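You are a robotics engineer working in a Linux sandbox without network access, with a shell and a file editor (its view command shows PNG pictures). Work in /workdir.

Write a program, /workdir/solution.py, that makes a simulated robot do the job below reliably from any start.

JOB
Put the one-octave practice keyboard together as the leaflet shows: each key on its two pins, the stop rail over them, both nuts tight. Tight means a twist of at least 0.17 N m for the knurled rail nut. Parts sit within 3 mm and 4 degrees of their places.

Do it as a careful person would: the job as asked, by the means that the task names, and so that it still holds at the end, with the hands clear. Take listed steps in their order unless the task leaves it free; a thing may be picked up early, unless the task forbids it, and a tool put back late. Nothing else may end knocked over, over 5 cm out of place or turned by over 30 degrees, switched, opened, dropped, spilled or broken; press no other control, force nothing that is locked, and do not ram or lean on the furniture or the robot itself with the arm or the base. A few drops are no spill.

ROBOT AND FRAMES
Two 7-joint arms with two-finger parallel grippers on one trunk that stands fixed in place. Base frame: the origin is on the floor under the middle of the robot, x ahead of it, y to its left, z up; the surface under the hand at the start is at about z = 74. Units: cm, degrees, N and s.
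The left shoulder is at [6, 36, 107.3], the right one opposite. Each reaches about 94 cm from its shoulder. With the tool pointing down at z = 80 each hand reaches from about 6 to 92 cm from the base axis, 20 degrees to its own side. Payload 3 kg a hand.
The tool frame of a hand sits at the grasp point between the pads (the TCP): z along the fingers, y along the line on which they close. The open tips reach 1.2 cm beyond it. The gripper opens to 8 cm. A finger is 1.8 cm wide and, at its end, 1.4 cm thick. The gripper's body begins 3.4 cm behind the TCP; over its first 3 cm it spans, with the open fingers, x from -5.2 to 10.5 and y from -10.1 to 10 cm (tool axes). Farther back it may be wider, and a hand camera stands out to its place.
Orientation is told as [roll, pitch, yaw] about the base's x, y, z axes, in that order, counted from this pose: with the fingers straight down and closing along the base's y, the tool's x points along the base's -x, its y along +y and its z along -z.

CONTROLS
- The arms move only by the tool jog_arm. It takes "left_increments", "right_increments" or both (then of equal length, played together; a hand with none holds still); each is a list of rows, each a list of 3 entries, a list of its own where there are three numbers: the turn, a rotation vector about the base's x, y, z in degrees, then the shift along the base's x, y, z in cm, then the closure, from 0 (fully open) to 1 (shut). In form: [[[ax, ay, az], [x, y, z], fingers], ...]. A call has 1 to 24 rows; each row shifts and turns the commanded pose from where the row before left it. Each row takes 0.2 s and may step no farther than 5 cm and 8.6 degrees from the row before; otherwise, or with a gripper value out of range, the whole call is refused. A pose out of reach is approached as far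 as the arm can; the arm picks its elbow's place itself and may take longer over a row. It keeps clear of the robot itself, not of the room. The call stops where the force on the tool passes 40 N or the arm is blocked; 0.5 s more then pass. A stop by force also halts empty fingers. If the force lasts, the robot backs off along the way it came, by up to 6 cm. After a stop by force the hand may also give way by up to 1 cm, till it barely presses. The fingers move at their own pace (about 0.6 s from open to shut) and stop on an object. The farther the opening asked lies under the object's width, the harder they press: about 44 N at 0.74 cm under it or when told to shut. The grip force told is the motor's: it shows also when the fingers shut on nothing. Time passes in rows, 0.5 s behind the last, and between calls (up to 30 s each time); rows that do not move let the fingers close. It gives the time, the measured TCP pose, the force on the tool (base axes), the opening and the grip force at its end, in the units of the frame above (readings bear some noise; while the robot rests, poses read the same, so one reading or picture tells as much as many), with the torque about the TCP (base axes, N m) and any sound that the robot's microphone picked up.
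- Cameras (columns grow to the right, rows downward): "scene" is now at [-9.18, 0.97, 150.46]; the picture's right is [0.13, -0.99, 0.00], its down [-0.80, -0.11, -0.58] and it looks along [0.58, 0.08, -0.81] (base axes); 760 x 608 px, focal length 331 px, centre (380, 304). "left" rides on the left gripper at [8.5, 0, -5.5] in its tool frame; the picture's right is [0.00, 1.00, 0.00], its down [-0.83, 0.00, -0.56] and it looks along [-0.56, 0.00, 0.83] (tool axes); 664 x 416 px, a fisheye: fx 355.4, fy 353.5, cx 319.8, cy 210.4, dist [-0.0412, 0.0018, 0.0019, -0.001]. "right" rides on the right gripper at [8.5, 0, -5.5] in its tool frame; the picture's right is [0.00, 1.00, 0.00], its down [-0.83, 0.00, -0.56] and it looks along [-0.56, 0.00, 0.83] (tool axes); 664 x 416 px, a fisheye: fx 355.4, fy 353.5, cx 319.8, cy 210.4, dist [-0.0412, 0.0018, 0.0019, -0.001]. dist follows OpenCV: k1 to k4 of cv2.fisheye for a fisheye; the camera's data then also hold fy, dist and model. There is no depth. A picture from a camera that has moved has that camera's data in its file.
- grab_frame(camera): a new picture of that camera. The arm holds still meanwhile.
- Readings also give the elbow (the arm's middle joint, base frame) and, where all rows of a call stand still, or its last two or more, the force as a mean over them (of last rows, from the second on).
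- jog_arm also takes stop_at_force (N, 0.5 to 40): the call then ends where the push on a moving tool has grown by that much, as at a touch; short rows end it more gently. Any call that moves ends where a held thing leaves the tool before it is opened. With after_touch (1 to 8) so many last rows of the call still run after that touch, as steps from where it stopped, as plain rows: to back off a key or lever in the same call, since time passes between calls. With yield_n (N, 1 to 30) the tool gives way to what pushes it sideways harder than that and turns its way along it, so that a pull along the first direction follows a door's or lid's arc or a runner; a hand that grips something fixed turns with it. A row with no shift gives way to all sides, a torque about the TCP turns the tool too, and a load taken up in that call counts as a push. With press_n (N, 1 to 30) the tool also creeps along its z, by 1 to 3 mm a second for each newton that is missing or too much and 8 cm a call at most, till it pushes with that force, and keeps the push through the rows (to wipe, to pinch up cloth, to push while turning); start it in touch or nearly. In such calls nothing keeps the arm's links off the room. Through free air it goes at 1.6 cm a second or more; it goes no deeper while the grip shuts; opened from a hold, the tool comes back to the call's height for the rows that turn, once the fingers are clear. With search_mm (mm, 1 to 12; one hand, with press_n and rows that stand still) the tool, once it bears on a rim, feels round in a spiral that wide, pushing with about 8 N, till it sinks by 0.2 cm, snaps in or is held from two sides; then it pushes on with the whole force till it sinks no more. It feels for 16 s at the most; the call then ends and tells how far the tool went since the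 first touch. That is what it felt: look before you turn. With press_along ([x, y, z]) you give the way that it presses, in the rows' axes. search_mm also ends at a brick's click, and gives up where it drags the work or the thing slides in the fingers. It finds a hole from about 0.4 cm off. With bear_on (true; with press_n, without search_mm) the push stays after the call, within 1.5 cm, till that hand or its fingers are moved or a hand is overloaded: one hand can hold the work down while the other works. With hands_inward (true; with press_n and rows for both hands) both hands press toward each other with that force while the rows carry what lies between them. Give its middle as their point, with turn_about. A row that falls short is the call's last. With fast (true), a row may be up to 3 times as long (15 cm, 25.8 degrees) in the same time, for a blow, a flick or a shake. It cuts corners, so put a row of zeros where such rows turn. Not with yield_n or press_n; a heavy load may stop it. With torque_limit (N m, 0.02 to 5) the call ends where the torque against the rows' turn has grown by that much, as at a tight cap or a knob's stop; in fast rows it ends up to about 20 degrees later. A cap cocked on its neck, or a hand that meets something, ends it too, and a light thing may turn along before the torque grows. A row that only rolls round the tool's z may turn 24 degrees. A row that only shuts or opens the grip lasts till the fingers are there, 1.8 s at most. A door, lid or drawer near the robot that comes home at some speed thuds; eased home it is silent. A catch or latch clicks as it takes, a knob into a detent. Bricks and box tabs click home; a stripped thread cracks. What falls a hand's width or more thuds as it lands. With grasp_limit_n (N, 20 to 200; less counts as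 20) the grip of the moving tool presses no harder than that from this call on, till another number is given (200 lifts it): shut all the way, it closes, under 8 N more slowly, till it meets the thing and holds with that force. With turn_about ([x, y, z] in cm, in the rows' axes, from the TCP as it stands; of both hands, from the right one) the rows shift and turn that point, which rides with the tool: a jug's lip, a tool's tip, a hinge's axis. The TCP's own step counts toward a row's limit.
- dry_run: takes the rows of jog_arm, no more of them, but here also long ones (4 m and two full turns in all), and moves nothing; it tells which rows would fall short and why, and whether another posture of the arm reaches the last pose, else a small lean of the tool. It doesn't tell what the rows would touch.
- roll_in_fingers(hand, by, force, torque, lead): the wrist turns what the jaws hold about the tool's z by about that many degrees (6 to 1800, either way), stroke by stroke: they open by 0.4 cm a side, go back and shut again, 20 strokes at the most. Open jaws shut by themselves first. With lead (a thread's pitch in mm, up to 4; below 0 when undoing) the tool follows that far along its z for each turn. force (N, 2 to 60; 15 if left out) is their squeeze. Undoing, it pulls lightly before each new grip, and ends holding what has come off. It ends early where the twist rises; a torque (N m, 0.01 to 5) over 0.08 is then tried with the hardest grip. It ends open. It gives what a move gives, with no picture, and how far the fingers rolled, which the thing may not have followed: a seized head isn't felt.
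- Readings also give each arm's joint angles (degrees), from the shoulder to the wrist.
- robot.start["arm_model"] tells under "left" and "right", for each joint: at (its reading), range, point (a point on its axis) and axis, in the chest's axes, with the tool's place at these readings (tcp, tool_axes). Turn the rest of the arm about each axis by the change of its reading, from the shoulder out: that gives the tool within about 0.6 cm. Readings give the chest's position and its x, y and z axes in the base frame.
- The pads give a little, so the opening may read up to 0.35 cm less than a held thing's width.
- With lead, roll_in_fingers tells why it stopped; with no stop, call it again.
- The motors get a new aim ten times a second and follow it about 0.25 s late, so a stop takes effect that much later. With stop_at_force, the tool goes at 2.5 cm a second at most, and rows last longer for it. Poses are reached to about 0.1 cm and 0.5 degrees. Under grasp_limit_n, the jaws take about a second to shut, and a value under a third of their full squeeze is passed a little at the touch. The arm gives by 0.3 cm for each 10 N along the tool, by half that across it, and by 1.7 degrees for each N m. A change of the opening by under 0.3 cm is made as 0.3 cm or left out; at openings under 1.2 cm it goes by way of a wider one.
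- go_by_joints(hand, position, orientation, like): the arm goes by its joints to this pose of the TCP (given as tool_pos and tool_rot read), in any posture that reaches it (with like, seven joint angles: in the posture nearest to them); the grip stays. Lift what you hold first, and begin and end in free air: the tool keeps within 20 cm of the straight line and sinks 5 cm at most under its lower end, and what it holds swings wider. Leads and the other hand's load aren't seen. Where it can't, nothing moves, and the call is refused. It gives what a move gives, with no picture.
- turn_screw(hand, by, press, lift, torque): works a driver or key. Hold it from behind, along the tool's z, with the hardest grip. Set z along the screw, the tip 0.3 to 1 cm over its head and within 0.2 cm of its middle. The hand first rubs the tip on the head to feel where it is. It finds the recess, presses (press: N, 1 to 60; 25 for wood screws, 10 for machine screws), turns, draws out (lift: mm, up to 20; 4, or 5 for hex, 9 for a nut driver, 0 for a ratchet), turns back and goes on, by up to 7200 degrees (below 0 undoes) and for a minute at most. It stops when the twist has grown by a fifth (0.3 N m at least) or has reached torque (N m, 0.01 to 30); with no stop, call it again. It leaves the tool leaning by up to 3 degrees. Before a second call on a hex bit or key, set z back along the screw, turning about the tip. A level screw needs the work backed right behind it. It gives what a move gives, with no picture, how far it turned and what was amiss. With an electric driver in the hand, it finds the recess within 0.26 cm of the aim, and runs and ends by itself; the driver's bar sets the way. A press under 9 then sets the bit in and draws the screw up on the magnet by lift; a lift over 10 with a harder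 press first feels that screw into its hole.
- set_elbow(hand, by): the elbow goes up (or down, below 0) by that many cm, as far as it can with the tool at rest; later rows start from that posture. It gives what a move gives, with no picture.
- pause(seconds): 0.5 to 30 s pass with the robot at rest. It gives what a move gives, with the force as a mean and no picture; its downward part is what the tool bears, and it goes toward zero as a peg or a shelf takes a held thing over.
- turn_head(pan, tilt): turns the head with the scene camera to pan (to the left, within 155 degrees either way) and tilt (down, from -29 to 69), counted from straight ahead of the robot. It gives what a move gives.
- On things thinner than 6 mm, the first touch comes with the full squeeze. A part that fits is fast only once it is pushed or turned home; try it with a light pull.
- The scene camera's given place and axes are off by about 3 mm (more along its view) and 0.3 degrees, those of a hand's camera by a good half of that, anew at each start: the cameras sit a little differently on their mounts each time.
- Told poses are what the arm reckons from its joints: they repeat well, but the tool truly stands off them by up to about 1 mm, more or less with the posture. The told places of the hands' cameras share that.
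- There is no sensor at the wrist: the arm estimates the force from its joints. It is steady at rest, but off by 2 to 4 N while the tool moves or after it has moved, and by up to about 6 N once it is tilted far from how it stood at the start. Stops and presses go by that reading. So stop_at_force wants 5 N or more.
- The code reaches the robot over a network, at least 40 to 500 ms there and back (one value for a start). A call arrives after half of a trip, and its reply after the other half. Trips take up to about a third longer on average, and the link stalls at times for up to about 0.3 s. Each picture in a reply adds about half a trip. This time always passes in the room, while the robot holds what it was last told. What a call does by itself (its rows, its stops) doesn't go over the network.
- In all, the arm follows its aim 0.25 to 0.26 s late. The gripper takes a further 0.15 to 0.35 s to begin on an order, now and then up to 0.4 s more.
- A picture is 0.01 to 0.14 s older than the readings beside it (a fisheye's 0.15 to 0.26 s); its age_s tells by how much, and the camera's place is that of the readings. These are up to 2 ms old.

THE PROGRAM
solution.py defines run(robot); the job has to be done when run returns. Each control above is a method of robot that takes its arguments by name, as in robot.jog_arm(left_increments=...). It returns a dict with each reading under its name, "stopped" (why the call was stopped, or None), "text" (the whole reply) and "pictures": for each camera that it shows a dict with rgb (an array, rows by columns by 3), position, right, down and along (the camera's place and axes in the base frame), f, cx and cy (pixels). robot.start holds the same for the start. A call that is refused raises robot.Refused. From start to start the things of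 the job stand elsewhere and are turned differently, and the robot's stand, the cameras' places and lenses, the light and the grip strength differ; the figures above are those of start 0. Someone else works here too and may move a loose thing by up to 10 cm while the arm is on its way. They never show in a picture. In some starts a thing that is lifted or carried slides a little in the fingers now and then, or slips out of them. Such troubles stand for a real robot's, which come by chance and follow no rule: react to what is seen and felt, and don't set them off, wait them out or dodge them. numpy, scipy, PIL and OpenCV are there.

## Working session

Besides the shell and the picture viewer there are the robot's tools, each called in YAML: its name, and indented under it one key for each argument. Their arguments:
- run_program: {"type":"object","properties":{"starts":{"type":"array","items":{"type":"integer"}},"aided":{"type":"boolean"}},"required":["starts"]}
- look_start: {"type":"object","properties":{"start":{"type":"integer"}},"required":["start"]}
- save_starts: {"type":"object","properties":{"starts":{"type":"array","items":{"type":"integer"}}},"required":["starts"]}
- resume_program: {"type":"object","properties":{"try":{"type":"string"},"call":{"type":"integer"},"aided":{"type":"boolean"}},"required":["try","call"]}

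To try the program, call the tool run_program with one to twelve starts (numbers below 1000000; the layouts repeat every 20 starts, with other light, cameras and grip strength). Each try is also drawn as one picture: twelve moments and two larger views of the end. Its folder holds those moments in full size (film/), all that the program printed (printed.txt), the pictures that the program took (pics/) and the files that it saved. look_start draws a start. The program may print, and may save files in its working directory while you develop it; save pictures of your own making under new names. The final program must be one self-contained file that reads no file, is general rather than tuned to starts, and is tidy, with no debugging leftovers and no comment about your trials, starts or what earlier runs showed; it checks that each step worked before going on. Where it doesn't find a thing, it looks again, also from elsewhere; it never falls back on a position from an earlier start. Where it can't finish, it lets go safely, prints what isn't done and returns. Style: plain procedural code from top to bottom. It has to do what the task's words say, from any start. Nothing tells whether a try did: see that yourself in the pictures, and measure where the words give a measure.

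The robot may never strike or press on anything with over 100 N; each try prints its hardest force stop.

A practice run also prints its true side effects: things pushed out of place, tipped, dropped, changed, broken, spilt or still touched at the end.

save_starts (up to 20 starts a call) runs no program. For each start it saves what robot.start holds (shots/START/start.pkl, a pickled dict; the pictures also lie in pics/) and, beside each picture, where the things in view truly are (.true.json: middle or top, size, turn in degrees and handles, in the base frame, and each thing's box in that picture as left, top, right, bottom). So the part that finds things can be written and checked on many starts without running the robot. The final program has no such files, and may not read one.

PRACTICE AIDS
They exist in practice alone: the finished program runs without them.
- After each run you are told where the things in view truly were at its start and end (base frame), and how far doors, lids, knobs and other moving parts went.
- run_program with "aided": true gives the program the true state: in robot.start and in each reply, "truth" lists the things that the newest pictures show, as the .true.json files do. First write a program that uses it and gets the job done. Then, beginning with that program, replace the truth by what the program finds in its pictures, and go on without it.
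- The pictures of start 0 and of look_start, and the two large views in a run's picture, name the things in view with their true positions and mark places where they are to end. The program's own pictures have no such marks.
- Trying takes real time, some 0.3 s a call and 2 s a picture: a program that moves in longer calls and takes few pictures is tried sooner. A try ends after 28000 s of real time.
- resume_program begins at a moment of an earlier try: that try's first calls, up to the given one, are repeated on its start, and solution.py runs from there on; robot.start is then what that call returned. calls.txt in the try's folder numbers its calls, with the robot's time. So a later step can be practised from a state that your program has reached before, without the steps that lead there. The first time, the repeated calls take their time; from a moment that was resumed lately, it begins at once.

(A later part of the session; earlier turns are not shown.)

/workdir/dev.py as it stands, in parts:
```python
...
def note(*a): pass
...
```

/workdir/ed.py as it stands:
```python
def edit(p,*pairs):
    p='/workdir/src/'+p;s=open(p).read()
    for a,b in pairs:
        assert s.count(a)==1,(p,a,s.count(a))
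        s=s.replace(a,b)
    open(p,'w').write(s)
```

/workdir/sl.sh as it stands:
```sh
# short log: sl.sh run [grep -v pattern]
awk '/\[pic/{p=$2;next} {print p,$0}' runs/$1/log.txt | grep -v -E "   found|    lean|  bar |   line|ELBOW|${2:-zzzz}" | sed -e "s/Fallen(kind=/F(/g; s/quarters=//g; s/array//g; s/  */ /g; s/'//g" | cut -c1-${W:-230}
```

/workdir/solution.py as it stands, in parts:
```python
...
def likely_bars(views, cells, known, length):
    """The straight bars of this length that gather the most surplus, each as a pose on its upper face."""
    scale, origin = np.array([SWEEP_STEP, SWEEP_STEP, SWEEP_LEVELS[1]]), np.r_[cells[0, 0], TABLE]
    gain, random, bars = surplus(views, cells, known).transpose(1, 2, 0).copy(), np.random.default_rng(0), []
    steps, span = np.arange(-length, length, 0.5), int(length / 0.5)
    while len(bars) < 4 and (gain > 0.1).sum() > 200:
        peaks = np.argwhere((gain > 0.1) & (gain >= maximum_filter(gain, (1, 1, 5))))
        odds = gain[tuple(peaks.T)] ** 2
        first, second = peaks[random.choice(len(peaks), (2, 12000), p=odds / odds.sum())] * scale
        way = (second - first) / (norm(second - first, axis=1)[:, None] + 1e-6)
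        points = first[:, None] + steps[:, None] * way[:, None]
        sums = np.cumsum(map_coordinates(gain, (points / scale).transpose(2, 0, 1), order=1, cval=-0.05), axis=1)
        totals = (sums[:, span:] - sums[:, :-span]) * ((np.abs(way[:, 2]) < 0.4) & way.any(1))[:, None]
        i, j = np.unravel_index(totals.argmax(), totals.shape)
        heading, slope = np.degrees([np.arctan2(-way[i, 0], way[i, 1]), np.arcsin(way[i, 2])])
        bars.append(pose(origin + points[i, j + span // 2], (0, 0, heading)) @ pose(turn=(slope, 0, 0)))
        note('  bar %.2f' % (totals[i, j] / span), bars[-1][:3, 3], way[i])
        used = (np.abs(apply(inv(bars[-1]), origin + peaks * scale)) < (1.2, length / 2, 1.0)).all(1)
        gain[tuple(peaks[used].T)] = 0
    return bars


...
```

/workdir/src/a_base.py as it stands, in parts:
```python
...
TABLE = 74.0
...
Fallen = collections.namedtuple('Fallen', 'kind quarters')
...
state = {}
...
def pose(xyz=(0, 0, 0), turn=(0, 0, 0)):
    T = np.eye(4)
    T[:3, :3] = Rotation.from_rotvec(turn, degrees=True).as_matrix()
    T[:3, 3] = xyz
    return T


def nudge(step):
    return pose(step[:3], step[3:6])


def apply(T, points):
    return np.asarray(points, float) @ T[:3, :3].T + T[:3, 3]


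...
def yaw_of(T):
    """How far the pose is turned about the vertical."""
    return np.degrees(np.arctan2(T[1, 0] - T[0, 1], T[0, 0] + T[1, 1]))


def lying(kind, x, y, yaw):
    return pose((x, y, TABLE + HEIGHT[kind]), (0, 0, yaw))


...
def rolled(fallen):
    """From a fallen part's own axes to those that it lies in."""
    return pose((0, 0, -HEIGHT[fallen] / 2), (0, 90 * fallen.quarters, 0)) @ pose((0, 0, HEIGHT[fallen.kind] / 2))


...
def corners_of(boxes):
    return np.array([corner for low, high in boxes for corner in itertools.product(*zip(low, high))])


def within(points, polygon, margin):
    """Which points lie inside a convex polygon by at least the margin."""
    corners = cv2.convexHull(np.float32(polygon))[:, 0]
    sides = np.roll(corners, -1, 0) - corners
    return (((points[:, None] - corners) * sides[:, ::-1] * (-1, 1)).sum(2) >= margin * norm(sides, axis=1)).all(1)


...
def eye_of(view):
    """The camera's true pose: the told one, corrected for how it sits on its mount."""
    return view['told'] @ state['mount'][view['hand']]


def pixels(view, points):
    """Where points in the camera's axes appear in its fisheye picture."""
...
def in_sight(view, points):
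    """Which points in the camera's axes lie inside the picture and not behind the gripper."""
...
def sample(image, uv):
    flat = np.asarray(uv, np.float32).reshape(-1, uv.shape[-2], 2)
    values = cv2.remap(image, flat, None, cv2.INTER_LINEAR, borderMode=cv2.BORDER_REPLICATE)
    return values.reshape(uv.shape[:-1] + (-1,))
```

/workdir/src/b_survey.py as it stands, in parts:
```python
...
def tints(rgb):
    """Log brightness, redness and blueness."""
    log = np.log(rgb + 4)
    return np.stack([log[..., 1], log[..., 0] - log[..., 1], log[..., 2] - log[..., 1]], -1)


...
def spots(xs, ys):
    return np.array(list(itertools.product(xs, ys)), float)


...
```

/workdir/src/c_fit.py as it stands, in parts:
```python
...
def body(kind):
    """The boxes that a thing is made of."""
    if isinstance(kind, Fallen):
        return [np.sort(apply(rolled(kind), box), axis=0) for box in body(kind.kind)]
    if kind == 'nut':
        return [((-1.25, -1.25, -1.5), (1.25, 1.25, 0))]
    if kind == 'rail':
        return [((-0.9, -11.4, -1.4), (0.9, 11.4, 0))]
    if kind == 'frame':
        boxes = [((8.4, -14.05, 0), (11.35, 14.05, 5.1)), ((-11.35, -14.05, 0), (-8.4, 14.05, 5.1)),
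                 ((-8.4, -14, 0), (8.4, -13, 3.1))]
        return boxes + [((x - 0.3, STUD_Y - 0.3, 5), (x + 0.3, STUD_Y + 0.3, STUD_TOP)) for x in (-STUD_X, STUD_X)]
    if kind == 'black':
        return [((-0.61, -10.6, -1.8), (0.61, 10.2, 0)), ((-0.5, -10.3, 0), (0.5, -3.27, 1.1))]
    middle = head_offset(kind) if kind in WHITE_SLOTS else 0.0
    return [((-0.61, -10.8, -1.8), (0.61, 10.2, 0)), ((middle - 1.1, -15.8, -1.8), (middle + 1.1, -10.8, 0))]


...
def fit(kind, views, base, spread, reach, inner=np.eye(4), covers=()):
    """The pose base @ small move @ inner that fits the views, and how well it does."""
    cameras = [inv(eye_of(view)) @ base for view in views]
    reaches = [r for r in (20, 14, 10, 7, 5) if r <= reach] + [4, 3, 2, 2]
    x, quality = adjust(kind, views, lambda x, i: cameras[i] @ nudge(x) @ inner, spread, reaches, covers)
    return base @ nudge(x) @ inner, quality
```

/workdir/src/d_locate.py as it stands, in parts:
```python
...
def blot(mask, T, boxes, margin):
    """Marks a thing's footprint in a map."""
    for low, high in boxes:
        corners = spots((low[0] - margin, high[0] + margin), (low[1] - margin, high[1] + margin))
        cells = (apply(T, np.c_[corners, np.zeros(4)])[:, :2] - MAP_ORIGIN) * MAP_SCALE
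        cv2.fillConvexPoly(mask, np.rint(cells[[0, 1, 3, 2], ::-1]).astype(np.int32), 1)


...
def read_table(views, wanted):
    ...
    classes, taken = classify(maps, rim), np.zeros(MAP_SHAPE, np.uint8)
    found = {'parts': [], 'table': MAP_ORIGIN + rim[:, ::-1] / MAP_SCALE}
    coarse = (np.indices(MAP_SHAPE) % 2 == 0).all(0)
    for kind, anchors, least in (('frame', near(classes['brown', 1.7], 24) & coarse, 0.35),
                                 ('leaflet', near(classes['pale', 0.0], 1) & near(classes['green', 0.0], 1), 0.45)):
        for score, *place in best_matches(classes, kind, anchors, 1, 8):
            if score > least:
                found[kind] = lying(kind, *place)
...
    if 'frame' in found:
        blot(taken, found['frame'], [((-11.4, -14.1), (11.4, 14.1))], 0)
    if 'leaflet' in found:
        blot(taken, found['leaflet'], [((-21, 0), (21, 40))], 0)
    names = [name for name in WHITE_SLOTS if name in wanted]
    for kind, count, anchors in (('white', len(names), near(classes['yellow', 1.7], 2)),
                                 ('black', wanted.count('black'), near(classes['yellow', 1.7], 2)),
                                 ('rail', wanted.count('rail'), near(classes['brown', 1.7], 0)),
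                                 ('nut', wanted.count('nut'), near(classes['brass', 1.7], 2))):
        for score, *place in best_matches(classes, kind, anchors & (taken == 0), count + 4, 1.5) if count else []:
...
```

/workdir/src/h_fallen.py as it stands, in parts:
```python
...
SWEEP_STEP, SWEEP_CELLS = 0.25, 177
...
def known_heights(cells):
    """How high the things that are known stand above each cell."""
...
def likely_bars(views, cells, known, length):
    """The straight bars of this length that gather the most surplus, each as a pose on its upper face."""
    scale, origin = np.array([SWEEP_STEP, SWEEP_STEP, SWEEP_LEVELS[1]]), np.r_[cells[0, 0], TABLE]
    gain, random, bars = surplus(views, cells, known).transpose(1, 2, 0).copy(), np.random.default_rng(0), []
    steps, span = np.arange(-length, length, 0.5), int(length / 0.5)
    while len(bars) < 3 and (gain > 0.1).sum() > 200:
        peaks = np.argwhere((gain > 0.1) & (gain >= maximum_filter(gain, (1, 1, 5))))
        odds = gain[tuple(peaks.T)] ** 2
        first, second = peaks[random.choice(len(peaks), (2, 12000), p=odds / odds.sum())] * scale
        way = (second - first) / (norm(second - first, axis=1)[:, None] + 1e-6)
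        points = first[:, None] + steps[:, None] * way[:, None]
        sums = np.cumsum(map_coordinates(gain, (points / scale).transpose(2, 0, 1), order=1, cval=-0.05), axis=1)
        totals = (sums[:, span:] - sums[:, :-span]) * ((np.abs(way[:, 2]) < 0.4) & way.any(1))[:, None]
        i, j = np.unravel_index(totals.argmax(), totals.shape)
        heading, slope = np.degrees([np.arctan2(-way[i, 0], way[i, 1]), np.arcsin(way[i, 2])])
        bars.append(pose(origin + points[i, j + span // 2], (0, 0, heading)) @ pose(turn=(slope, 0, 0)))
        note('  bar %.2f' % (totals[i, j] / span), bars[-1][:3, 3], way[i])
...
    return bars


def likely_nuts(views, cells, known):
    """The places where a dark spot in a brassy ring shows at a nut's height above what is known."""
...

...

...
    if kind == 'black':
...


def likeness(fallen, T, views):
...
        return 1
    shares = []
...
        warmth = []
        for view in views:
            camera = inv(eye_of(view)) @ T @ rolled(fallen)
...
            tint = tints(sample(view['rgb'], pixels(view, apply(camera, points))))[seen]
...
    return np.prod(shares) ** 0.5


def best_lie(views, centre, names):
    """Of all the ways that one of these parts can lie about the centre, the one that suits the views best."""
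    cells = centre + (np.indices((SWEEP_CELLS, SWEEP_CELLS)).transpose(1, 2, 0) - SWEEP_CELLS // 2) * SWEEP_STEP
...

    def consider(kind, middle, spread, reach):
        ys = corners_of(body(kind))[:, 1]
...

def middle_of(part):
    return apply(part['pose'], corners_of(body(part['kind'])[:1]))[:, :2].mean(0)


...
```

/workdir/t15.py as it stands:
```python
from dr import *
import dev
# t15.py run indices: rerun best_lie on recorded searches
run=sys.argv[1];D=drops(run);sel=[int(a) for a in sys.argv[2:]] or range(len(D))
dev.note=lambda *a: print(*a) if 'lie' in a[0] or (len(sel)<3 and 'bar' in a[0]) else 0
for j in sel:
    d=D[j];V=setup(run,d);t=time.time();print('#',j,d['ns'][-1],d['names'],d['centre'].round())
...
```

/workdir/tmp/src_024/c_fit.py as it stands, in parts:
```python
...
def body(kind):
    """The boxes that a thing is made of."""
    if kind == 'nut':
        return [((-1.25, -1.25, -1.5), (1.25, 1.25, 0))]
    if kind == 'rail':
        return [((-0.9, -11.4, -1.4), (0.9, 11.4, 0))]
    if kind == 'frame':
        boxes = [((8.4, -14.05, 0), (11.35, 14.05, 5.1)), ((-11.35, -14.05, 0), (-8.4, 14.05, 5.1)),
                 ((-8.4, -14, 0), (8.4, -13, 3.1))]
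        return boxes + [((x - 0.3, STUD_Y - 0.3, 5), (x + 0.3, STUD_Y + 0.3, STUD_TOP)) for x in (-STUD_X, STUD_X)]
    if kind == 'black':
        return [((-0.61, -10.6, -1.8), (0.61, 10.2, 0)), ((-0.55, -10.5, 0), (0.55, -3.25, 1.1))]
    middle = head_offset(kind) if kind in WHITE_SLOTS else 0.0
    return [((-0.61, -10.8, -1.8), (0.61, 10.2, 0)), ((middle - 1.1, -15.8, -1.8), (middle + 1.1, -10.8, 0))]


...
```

View /workdir/tmp/m.png

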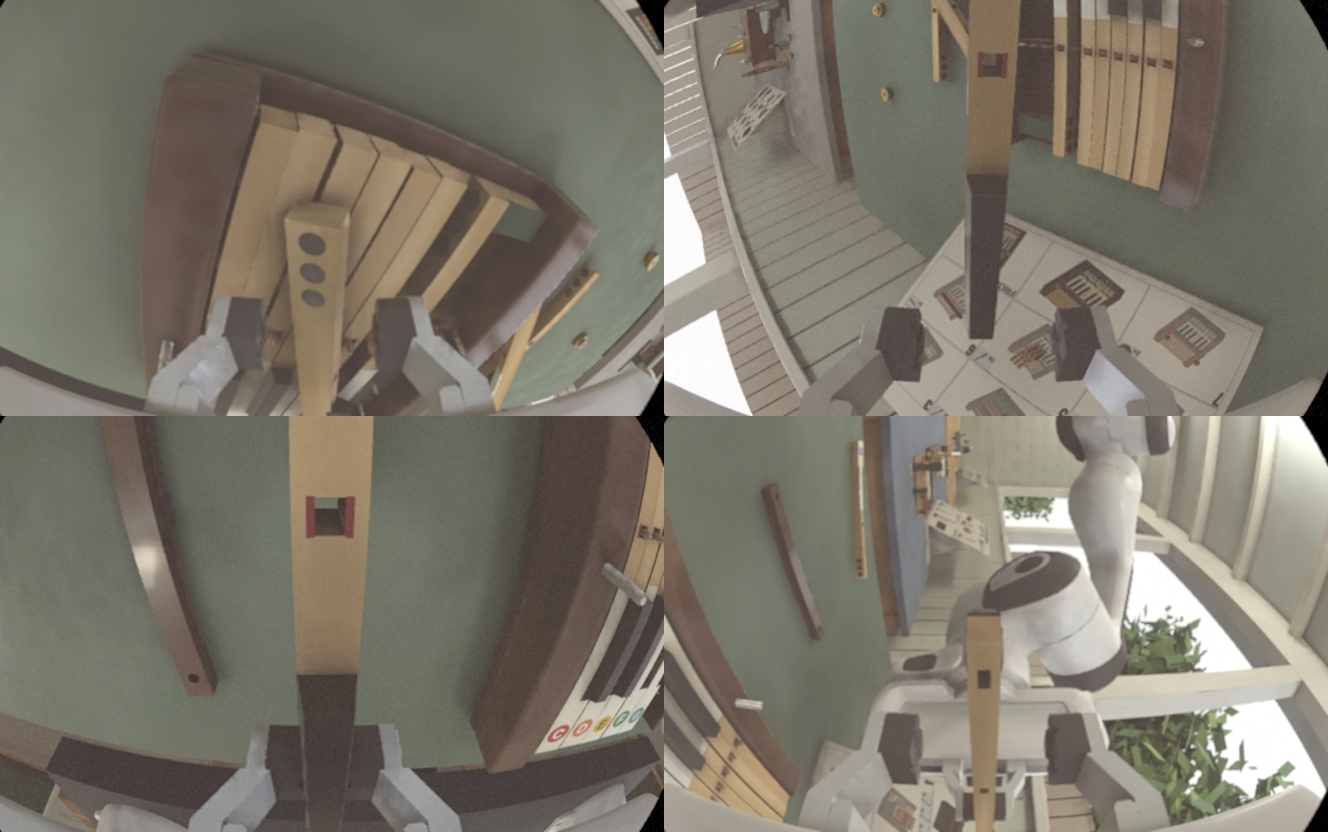

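```bash
cd /workdir; python - <<'E'
from ed import edit
edit('c_fit.py',("((-0.55, -10.5, 0), (0.55, -3.25, 1.1))","((-0.5, -10.3, 0), (0.5, -3.27, 1.1))"))
edit('h_fallen.py',("while len(bars) < 4 and","while len(bars) < 3 and"),
("""        used = (np.abs(apply(inv(bars[-1]), origin + peaks * scale)) < (1.2, length / 2, 1.0)).all(1)
        gain[tuple(peaks[used].T)] = 0
""","""        used = apply(bars[-1], [(x, y, 0) for x, y in spots((-1.6, 1.6), (-length / 2 - 2, length / 2 + 2))])
        gain[within(cells.reshape(-1, 2), used[:, :2], 0).reshape(known.shape)] = 0
"""))
s=open('/workdir/src/h_fallen.py').read()
a=s.index("def likeness(");b=s.index("def middle_of(")
s=s[:a]+'''def patches(kind):
    """Groups of points on a key, each with whether bare wood shows there. The first group always is."""
    def grid(*ranges):
        return np.array(list(itertools.product(*ranges)))

    flanks, front, back = (-0.61, 0.61), (-7.5, -6, -5, -4), (-2, 1.5, 3, 4.5, 5.5)
    top = grid((0,), front, (0,))
    if kind == 'black':
        top = np.vstack([top + (0, 0, 1.1), grid((-0.52, 0.52), front, (0.55,))])
    return [(np.vstack([grid(flanks, back, (-0.9,)), grid((0,), back, (0, -1.8))]), True), (top, False),
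            (grid(flanks, front, (-0.9,)), True), (grid((0,), front, (-1.8,)), True),
            (grid(flanks, (6.8, 8.1, 9.4), (-0.9,)), False)]


def likeness(fallen, T, views):
    """How well the colours in the views agree with a part that lies so, from 0 to 1."""
    if fallen.kind in ('nut', 'rail'):
        return 1
    shares = []
    for points, wood in patches(fallen.kind):
        outward = np.where(np.abs(points[:, :1]) > 0.5, (1, 0, 0), (0, 0, 1)) * np.sign(points + (0, 0, 0.9))
        warmth = []
        for view in views:
            camera = inv(eye_of(view)) @ T @ rolled(fallen)
            to_eye = inv(camera)[:3, 3] - points
            seen = in_sight(view, apply(camera, points)) & ((to_eye * outward).sum(1) > 0.25 * norm(to_eye, axis=1))
            tint = tints(sample(view['rgb'], pixels(view, apply(camera, points))))[seen]
            warmth += list(tint[:, 1] - tint[:, 2])
        if not shares:
            limit = np.percentile(warmth + [0], 70) - 0.2
        shares.append((np.sum((np.array(warmth) > limit) == wood) + 2) / (len(warmth) + 2))
    return np.prod(shares) ** 0.5


def best_lie(views, centre, names):
    """Of all the ways that one of these parts can lie about the centre, the one that suits the views best."""
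    cells = centre + (np.indices((SWEEP_CELLS, SWEEP_CELLS)).transpose(1, 2, 0) - SWEEP_CELLS // 2) * SWEEP_STEP
    known, lies = known_heights(cells.reshape(-1, 2)).reshape(cells.shape[:2]), {}

    def consider(kind, middle, spread, reach):
        ys = corners_of(body(kind))[:, 1]
        inner = pose((0, -(ys.min() + ys.max()) / 2, 0))
        T, quality = fit(kind, views, middle, spread, reach, inner)
        score = quality * likeness(kind, T, views) * (T[2, 2] > 0.6)
        if score > lies.get(kind, [0])[0]:
            lies[kind] = score, kind, T, T @ inv(inner)

    def ranking():
        return sorted(lies.values(), key=lambda lie: -lie[0])

    free, random = np.array((0.6, 1, 0.5, 2, 10, 3)), np.random.default_rng(0)
    for name in sorted(set(names) - {'nut'}):
        for bar in likely_bars(views, cells, known, np.ptp(corners_of(body(name))[:, 1])):
            for shift, way, quarters in itertools.product((0, 2, -2, 4, -4), (0, 180), (0, 1, -1, 2)):
                consider(Fallen(name, quarters), bar @ pose((0, shift, 0), (0, 0, way)), free, 14)
            if any(lie[0] > 0.55 for lie in ranking() if lie[1].kind == name):
                break
    for _ in range(12):
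        for _, kind, _, middle in ranking()[:3]:
            consider(kind, middle @ nudge(random.normal(0, free * (0.5, 0.7, 0.5, 0.5, 1.2, 0.4))), free, 10)
    for T, quarters in itertools.product(likely_nuts(views, cells, known) if 'nut' in names else [], (0, 2)):
        unsure = 0.005 if T[2, 3] < TABLE + 2 else 0.1
        consider(Fallen('nut', quarters), T, (0.3, 0.3, unsure, 20 * unsure, 20 * unsure, 0.1), 7)
    note('  lies', [(k, round(float(q), 2)) for q, k, _, _ in ranking()[:4]])
    if not lies or ranking()[0][0] < 0.45:
        return None
    _, kind, T, _ = ranking()[0]
    note('  lie', kind, T[:3, 3], round(yaw_of(T)), T[2, :3])
    if kind.quarters == 0 and np.abs(apply(T, corners_of(body(kind)[:1]))[::2, 2] - TABLE).max() < 0.6:
        return {'kind': kind.kind, 'pose': lying(kind.kind, *T[:2, 3], yaw_of(T))}
    return {'kind': kind, 'pose': T}


'''+s[b:]
open('/workdir/src/h_fallen.py','w').write(s)
edit('d_locate.py',("""    if 'frame' in found:
        blot(taken, found['frame'],""","""    if 'frame' in state and 'frame' not in found:
        found['frame'] = state['frame']
    if 'frame' in found:
        blot(taken, found['frame'],"""))
E
sed -i "s/p=best_lie(V,d\['centre'\],d\['names'\])/p=best_lie(V,d['centre'],d['names']);print('  %.0fs'%(time.time()-t))/; s/len(sel)<4/len(sel)<3/" t15.py
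python t15.py 025_start29 6 7 9 11 15 17 18 20 24 | sed 's/Fallen(kind=//g; s/quarters=//g' | tr '\n' ' ' | sed 's/#/\n/g; s/  */ /g'
```

```text
 6 46 ['B', 'black'] [50. -5.] lies [('B', -1), 0.31), ('B', 2), 0.27), ('B', 1), 0.17), ('B', 0), 0.11)] 42s 
 7 53 ['B', 'black'] [ 50. -28.] lies [('B', -1), 0.75), ('B', 1), 0.44), ('B', 2), 0.25), ('black', 1), 0.2)] lie 'B', -1) [ 49. -26.34 77.48] -54 [ 0.12 -0.08 0.99] 34s 
 9 60 ['black'] [61. -5.] lies [('black', 2), 0.29), ('black', 0), 0.17), ('black', 1), 0.12), ('black', -1), 0.07)] 24s 
 11 97 ['B', 'black', 'nut'] [51. 15.] lies [('black', 0), 0.68), ('black', 1), 0.42), ('black', -1), 0.42), ('nut', 2), 0.38)] lie 'black', 0) [50.94 15.02 75.6 ] -86 [0.03 0.03 1. ] 43s 
 15 111 ['B'] [ 49. -27.] lies [('B', -1), 0.77), ('B', 1), 0.38), ('B', 2), 0.26), ('B', 0), 0.07)] lie 'B', -1) [ 49.01 -26.32 77.5 ] -54 [ 0.12 -0.08 0.99] 13s 
 17 125 ['B'] [ 38. -27.] lies [('B', -1), 0.74), ('B', 1), 0.33), ('B', 2), 0.27), ('B', 0), 0.11)] lie 'B', -1) [ 48.99 -26.34 77.48] -54 [ 0.14 -0.08 0.99] 14s 
 18 132 ['B'] [ 49. -12.] lies [('B', -1), 0.69), ('B', 2), 0.33), ('B', 1), 0.3), ('B', 0), 0.08)] lie 'B', -1) [ 49. -26.33 77.49] -54 [ 0.15 -0.08 0.99] 13s 
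 20 168 ['B', 'black', 'nut'] [51. 9.] lies [('black', 0), 0.48), ('black', -1), 0.43), ('black', 1), 0.4), ('B', 2), 0.33)] lie 'black', 0) [50.98 9.06 75.73] -86 [0. 0.01 1. ] 41s 
 24 182 ['B'] [ 49. -27.] lies [('B', -1), 0.77), ('B', 1), 0.44), ('B', 2), 0.23), ('B', 0), 0.07)] lie 'B', -1) [ 49.01 -26.32 77.46] -54 [ 0.13 -0.08 0.99] 14s 
```

```bash
cd /workdir && ls && ls src tmp runs && wc -l src/*.py && cat mk.py && cat src/a_base.py
```

```text
crop.py
dev.py
dr.py
ed.py
explore_head.py
fitframe.py
fitlib.py
lg.py
lib0.py
mapv.py
mk.py
mkdrop.py
mkres.py
mont.py
ov.py
pics
res.py
res2.py
res3.py
runs
sa.py
sa2.py
shots
sl.sh
solution.py
src
start0
t1.py
t10.py
t11.py
t12.py
t13.py
t14.py
t15.py
t2.py
t3.py
t4.py
t5.py
t6.py
t7.py
t8.py
t9.py
tmp
truth_all.txt
truthlib.py
runs:
002_start0
003_start0
004_start0
004_start12
005_start0
006_start0
006_start1
006_start2
006_start3
006_start4
006_start5
006_start6
006_start7
006_start8
006_start9
007_start0
008_start0
009_start12
010_start12
011_start12
012_start12
013_start12
014_start2
015_start12
016_start12
017_start12
018_start12
019_start12
020_start12
021_start0
021_start1
021_start2
021_start3
022_start24
022_start25
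022_start26
022_start27
022_start28
022_start29
022_start30
022_start31
022_start32
022_start33
022_start34
022_start39
023_start25
024_start29
025_start29

src:
a_base.py
b_survey.py
c_fit.py
d_locate.py
e_move.py
f_plan.py
g_steps.py
h_fallen.py
i_job.py

tmp:
a.png
b.png
dbg.py
droplib.py
m.png
m0.png
m1.png
m2.png
m_26_140.png
m_27_116.png
m_30_119.png
m_33_119.png
m_33_136.png
m_34_146.png
map0.pkl
map1.pkl
map2.pkl
map3.pkl
map4.pkl
map5.pkl
map6.pkl
map7.pkl
map8.pkl
map9.pkl
mapv.py
old_job.py
r1.png
r2.png
resume.py
src_021
src_024
t_rail.py
t_rail2.py
test.py
views.pkl
x1.py
  188 src/a_base.py
  142 src/b_survey.py
  207 src/c_fit.py
   86 src/d_locate.py
  242 src/e_move.py
  147 src/f_plan.py
  333 src/g_steps.py
  259 src/h_fallen.py
  125 src/i_job.py
 1729 total
import sys,glob
fs=sorted(glob.glob('/workdir/src/[a-y]_*.py'))+sys.argv[1:]
open('/workdir/solution.py','w').write(''.join(open(f).read() for f in fs))
"""Assembles the one-octave practice keyboard: twelve keys, the stop rail and two nuts.

The hand cameras find the parts on the table and fit their outlines. Each part is picked up,
measured again in the fingers, lined up with the frame in one picture, lowered and checked.
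Lengths are in cm, angles in degrees, poses are 4 x 4 matrices.
"""
import collections
import functools
import itertools

import cv2
import numpy as np
from numpy.linalg import inv, norm
from scipy.ndimage import gaussian_filter, gaussian_filter1d, map_coordinates, maximum_filter
from scipy.optimize import linear_sum_assignment
from scipy.spatial.transform import Rotation

# ---------------------------------------------------------------- the robot

TABLE = 74.0
SIDE = {'left': 1, 'right': -1}
DOWN = np.diag([-1.0, 1.0, -1.0, 1.0])
TIP = 1.2
OPEN = 8.0

# ---------------------------------------------------------------- the kit
# Frame axes: x to the treble, y to the back, z up from the table.
# A part's origin lies on its top face; a key's is at its balance hole, with y towards the tail.

PITCH = 1.37
BALANCE_Y = 3.11
KEY_BED = 3.3
CHEEK_TOP = 5.2
STUD_X, STUD_Y, STUD_TOP = 9.9, 1.0, 8.05
THREAD_MM = 1.0
KNURL = 0.7
TWIST, LEAST_TWIST = 0.3, 0.21
WHITE_SLOTS = {'C': 0, 'D': 2, 'E': 4, 'F': 5, 'G': 7, 'A': 9, 'B': 11}
DOT_TINTS = {'C': (0.68, 0.11), 'D': (0.5, -0.15), 'E': (0.27, -0.7), 'F': (-0.1, -0.13),
             'G': (-0.35, 0.13), 'A': (0.0, 0.6), 'B': (0.3, 0.55)}
HEIGHT = {'white': 1.8, 'black': 1.8, 'rail': 1.4, 'nut': 1.5, 'frame': 0.0, 'leaflet': 0.0,
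          **{name: 1.8 for name in WHITE_SLOTS}}
WIDTH = {'black': 1.22, 'rail': 1.78, 'nut': 2.6, **{name: 1.22 for name in WHITE_SLOTS}}

# The kind of a part that has fallen also tells by how many quarter turns about its y axis it lies over.
# Its origin then lies on whichever face is up.
Fallen = collections.namedtuple('Fallen', 'kind quarters')
for fallen in [Fallen(kind, quarters) for kind in WIDTH for quarters in (0, 1, -1, 2)]:
    WIDTH[fallen], HEIGHT[fallen] = (WIDTH[fallen.kind], HEIGHT[fallen.kind])[::-1 if fallen.quarters % 2 else 1]

state = {}


class Trouble(Exception):
    """A step did not go as planned and has to be taken again."""


# ---------------------------------------------------------------- geometry

def pose(xyz=(0, 0, 0), turn=(0, 0, 0)):
    T = np.eye(4)
    T[:3, :3] = Rotation.from_rotvec(turn, degrees=True).as_matrix()
    T[:3, 3] = xyz
    return T


def nudge(step):
    return pose(step[:3], step[3:6])


def apply(T, points):
    return np.asarray(points, float) @ T[:3, :3].T + T[:3, 3]


def turn_of(T):
    return Rotation.from_matrix(T[:3, :3]).as_rotvec(degrees=True)


def difference(A, B):
    """Shift and turn that lead from A to B, in A's axes."""
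    D = inv(A) @ B
    return np.r_[D[:3, 3], turn_of(D)]


def wrap(angle):
    return (angle + 180) % 360 - 180


def yaw_of(T):
    """How far the pose is turned about the vertical."""
    return np.degrees(np.arctan2(T[1, 0] - T[0, 1], T[0, 0] + T[1, 1]))


def lying(kind, x, y, yaw):
    return pose((x, y, TABLE + HEIGHT[kind]), (0, 0, yaw))


def name_of(kind):
    return kind.kind if isinstance(kind, Fallen) else kind


def rolled(fallen):
    """From a fallen part's own axes to those that it lies in."""
    return pose((0, 0, -HEIGHT[fallen] / 2), (0, 90 * fallen.quarters, 0)) @ pose((0, 0, HEIGHT[fallen.kind] / 2))


def head_offset(name):
    """How far the middle of a white key's wide head lies to the treble side of its lever."""
    return (list(WHITE_SLOTS).index(name) - 3) * PITCH * 12 / 7 - (WHITE_SLOTS[name] - 5.5) * PITCH


def corners_of(boxes):
    return np.array([corner for low, high in boxes for corner in itertools.product(*zip(low, high))])


def within(points, polygon, margin):
    """Which points lie inside a convex polygon by at least the margin."""
    corners = cv2.convexHull(np.float32(polygon))[:, 0]
    sides = np.roll(corners, -1, 0) - corners
    return (((points[:, None] - corners) * sides[:, ::-1] * (-1, 1)).sum(2) >= margin * norm(sides, axis=1)).all(1)


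def crosses(eye, points, boxes):
    """Which of the lines of sight from the eye to the points pass through a box."""
    d = points - eye
    d = np.where(np.abs(d) < 1e-9, 1e-9, d)
    hidden = np.zeros(len(points), bool)
    for low, high in boxes:
        a, b = (np.array(low) - eye) / d, (np.array(high) - eye) / d
        enter, leave = np.minimum(a, b).max(1), np.maximum(a, b).min(1)
        hidden |= (enter < leave) & (enter < 1) & (leave > 0)
    return hidden


# ---------------------------------------------------------------- pictures

def camera_pose(picture):
    T = np.eye(4)
    u, _, vt = np.linalg.svd(np.column_stack([picture['right'], picture['down'], picture['along']]))
    T[:3, :3] = u @ vt
    T[:3, 3] = picture['position']
    return T


def make_view(picture, hand, gap):
    rgb = np.asarray(picture['rgb'], np.float32)
    r, g, b = rgb[..., 0], rgb[..., 1], rgb[..., 2]
    return dict(picture, rgb=rgb, told=camera_pose(picture), hand=hand, gap=gap, load=[],
                channels=np.dstack([(r + 2 * g + b) / 4, 2.5 * (r - g), 1.2 * (b - g)]))


def eye_of(view):
    """The camera's true pose: the told one, corrected for how it sits on its mount."""
    return view['told'] @ state['mount'][view['hand']]


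def pixels(view, points):
    """Where points in the camera's axes appear in its fisheye picture."""
    x, y, z = points[..., 0], points[..., 1], points[..., 2]
    r = np.hypot(x, y) + 1e-12
    t = np.arctan2(r, z)
    k, t2 = view['dist'], t * t
    s = t * (1 + t2 * (k[0] + t2 * (k[1] + t2 * (k[2] + t2 * k[3])))) / r
    return np.stack([view['cx'] + view['f'] * s * x, view['cy'] + view['fy'] * s * y], -1)


def in_sight(view, points):
    """Which points in the camera's axes lie inside the picture and not behind the gripper."""
    uv = pixels(view, points)
    height, width = view['rgb'].shape[:2]
    inside = ((uv[:, 0] > 8) & (uv[:, 0] < width - 9) & (uv[:, 1] > 6) & (uv[:, 1] < height - 7)
              & (norm(uv - (view['cx'], view['cy']), axis=1) < view['f']))
    boxes = [((-2.6, -10.5, -10), (2.6, 10.5, -3.1))]
    for side in (1, -1):
        for x, near, far, top, end in ((1.15, -0.05, 1.7, -1.0, 1.45), (1.3, 0.3, 2.3, -1.8, -0.5),
                                       (1.3, 0.9, 3.0, -3.4, -1.3)):
            ys = sorted((side * (view['gap'] / 2 + near), side * (view['gap'] / 2 + far)))
            boxes.append(((-x, ys[0], top), (x, ys[1], end)))
    lens = state['lens'][view['hand']]
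    inside[inside] = ~crosses(lens[:3, 3], apply(lens, points[inside]), boxes)
    return inside


def sample(image, uv):
    flat = np.asarray(uv, np.float32).reshape(-1, uv.shape[-2], 2)
    values = cv2.remap(image, flat, None, cv2.INTER_LINEAR, borderMode=cv2.BORDER_REPLICATE)
    return values.reshape(uv.shape[:-1] + (-1,))
```

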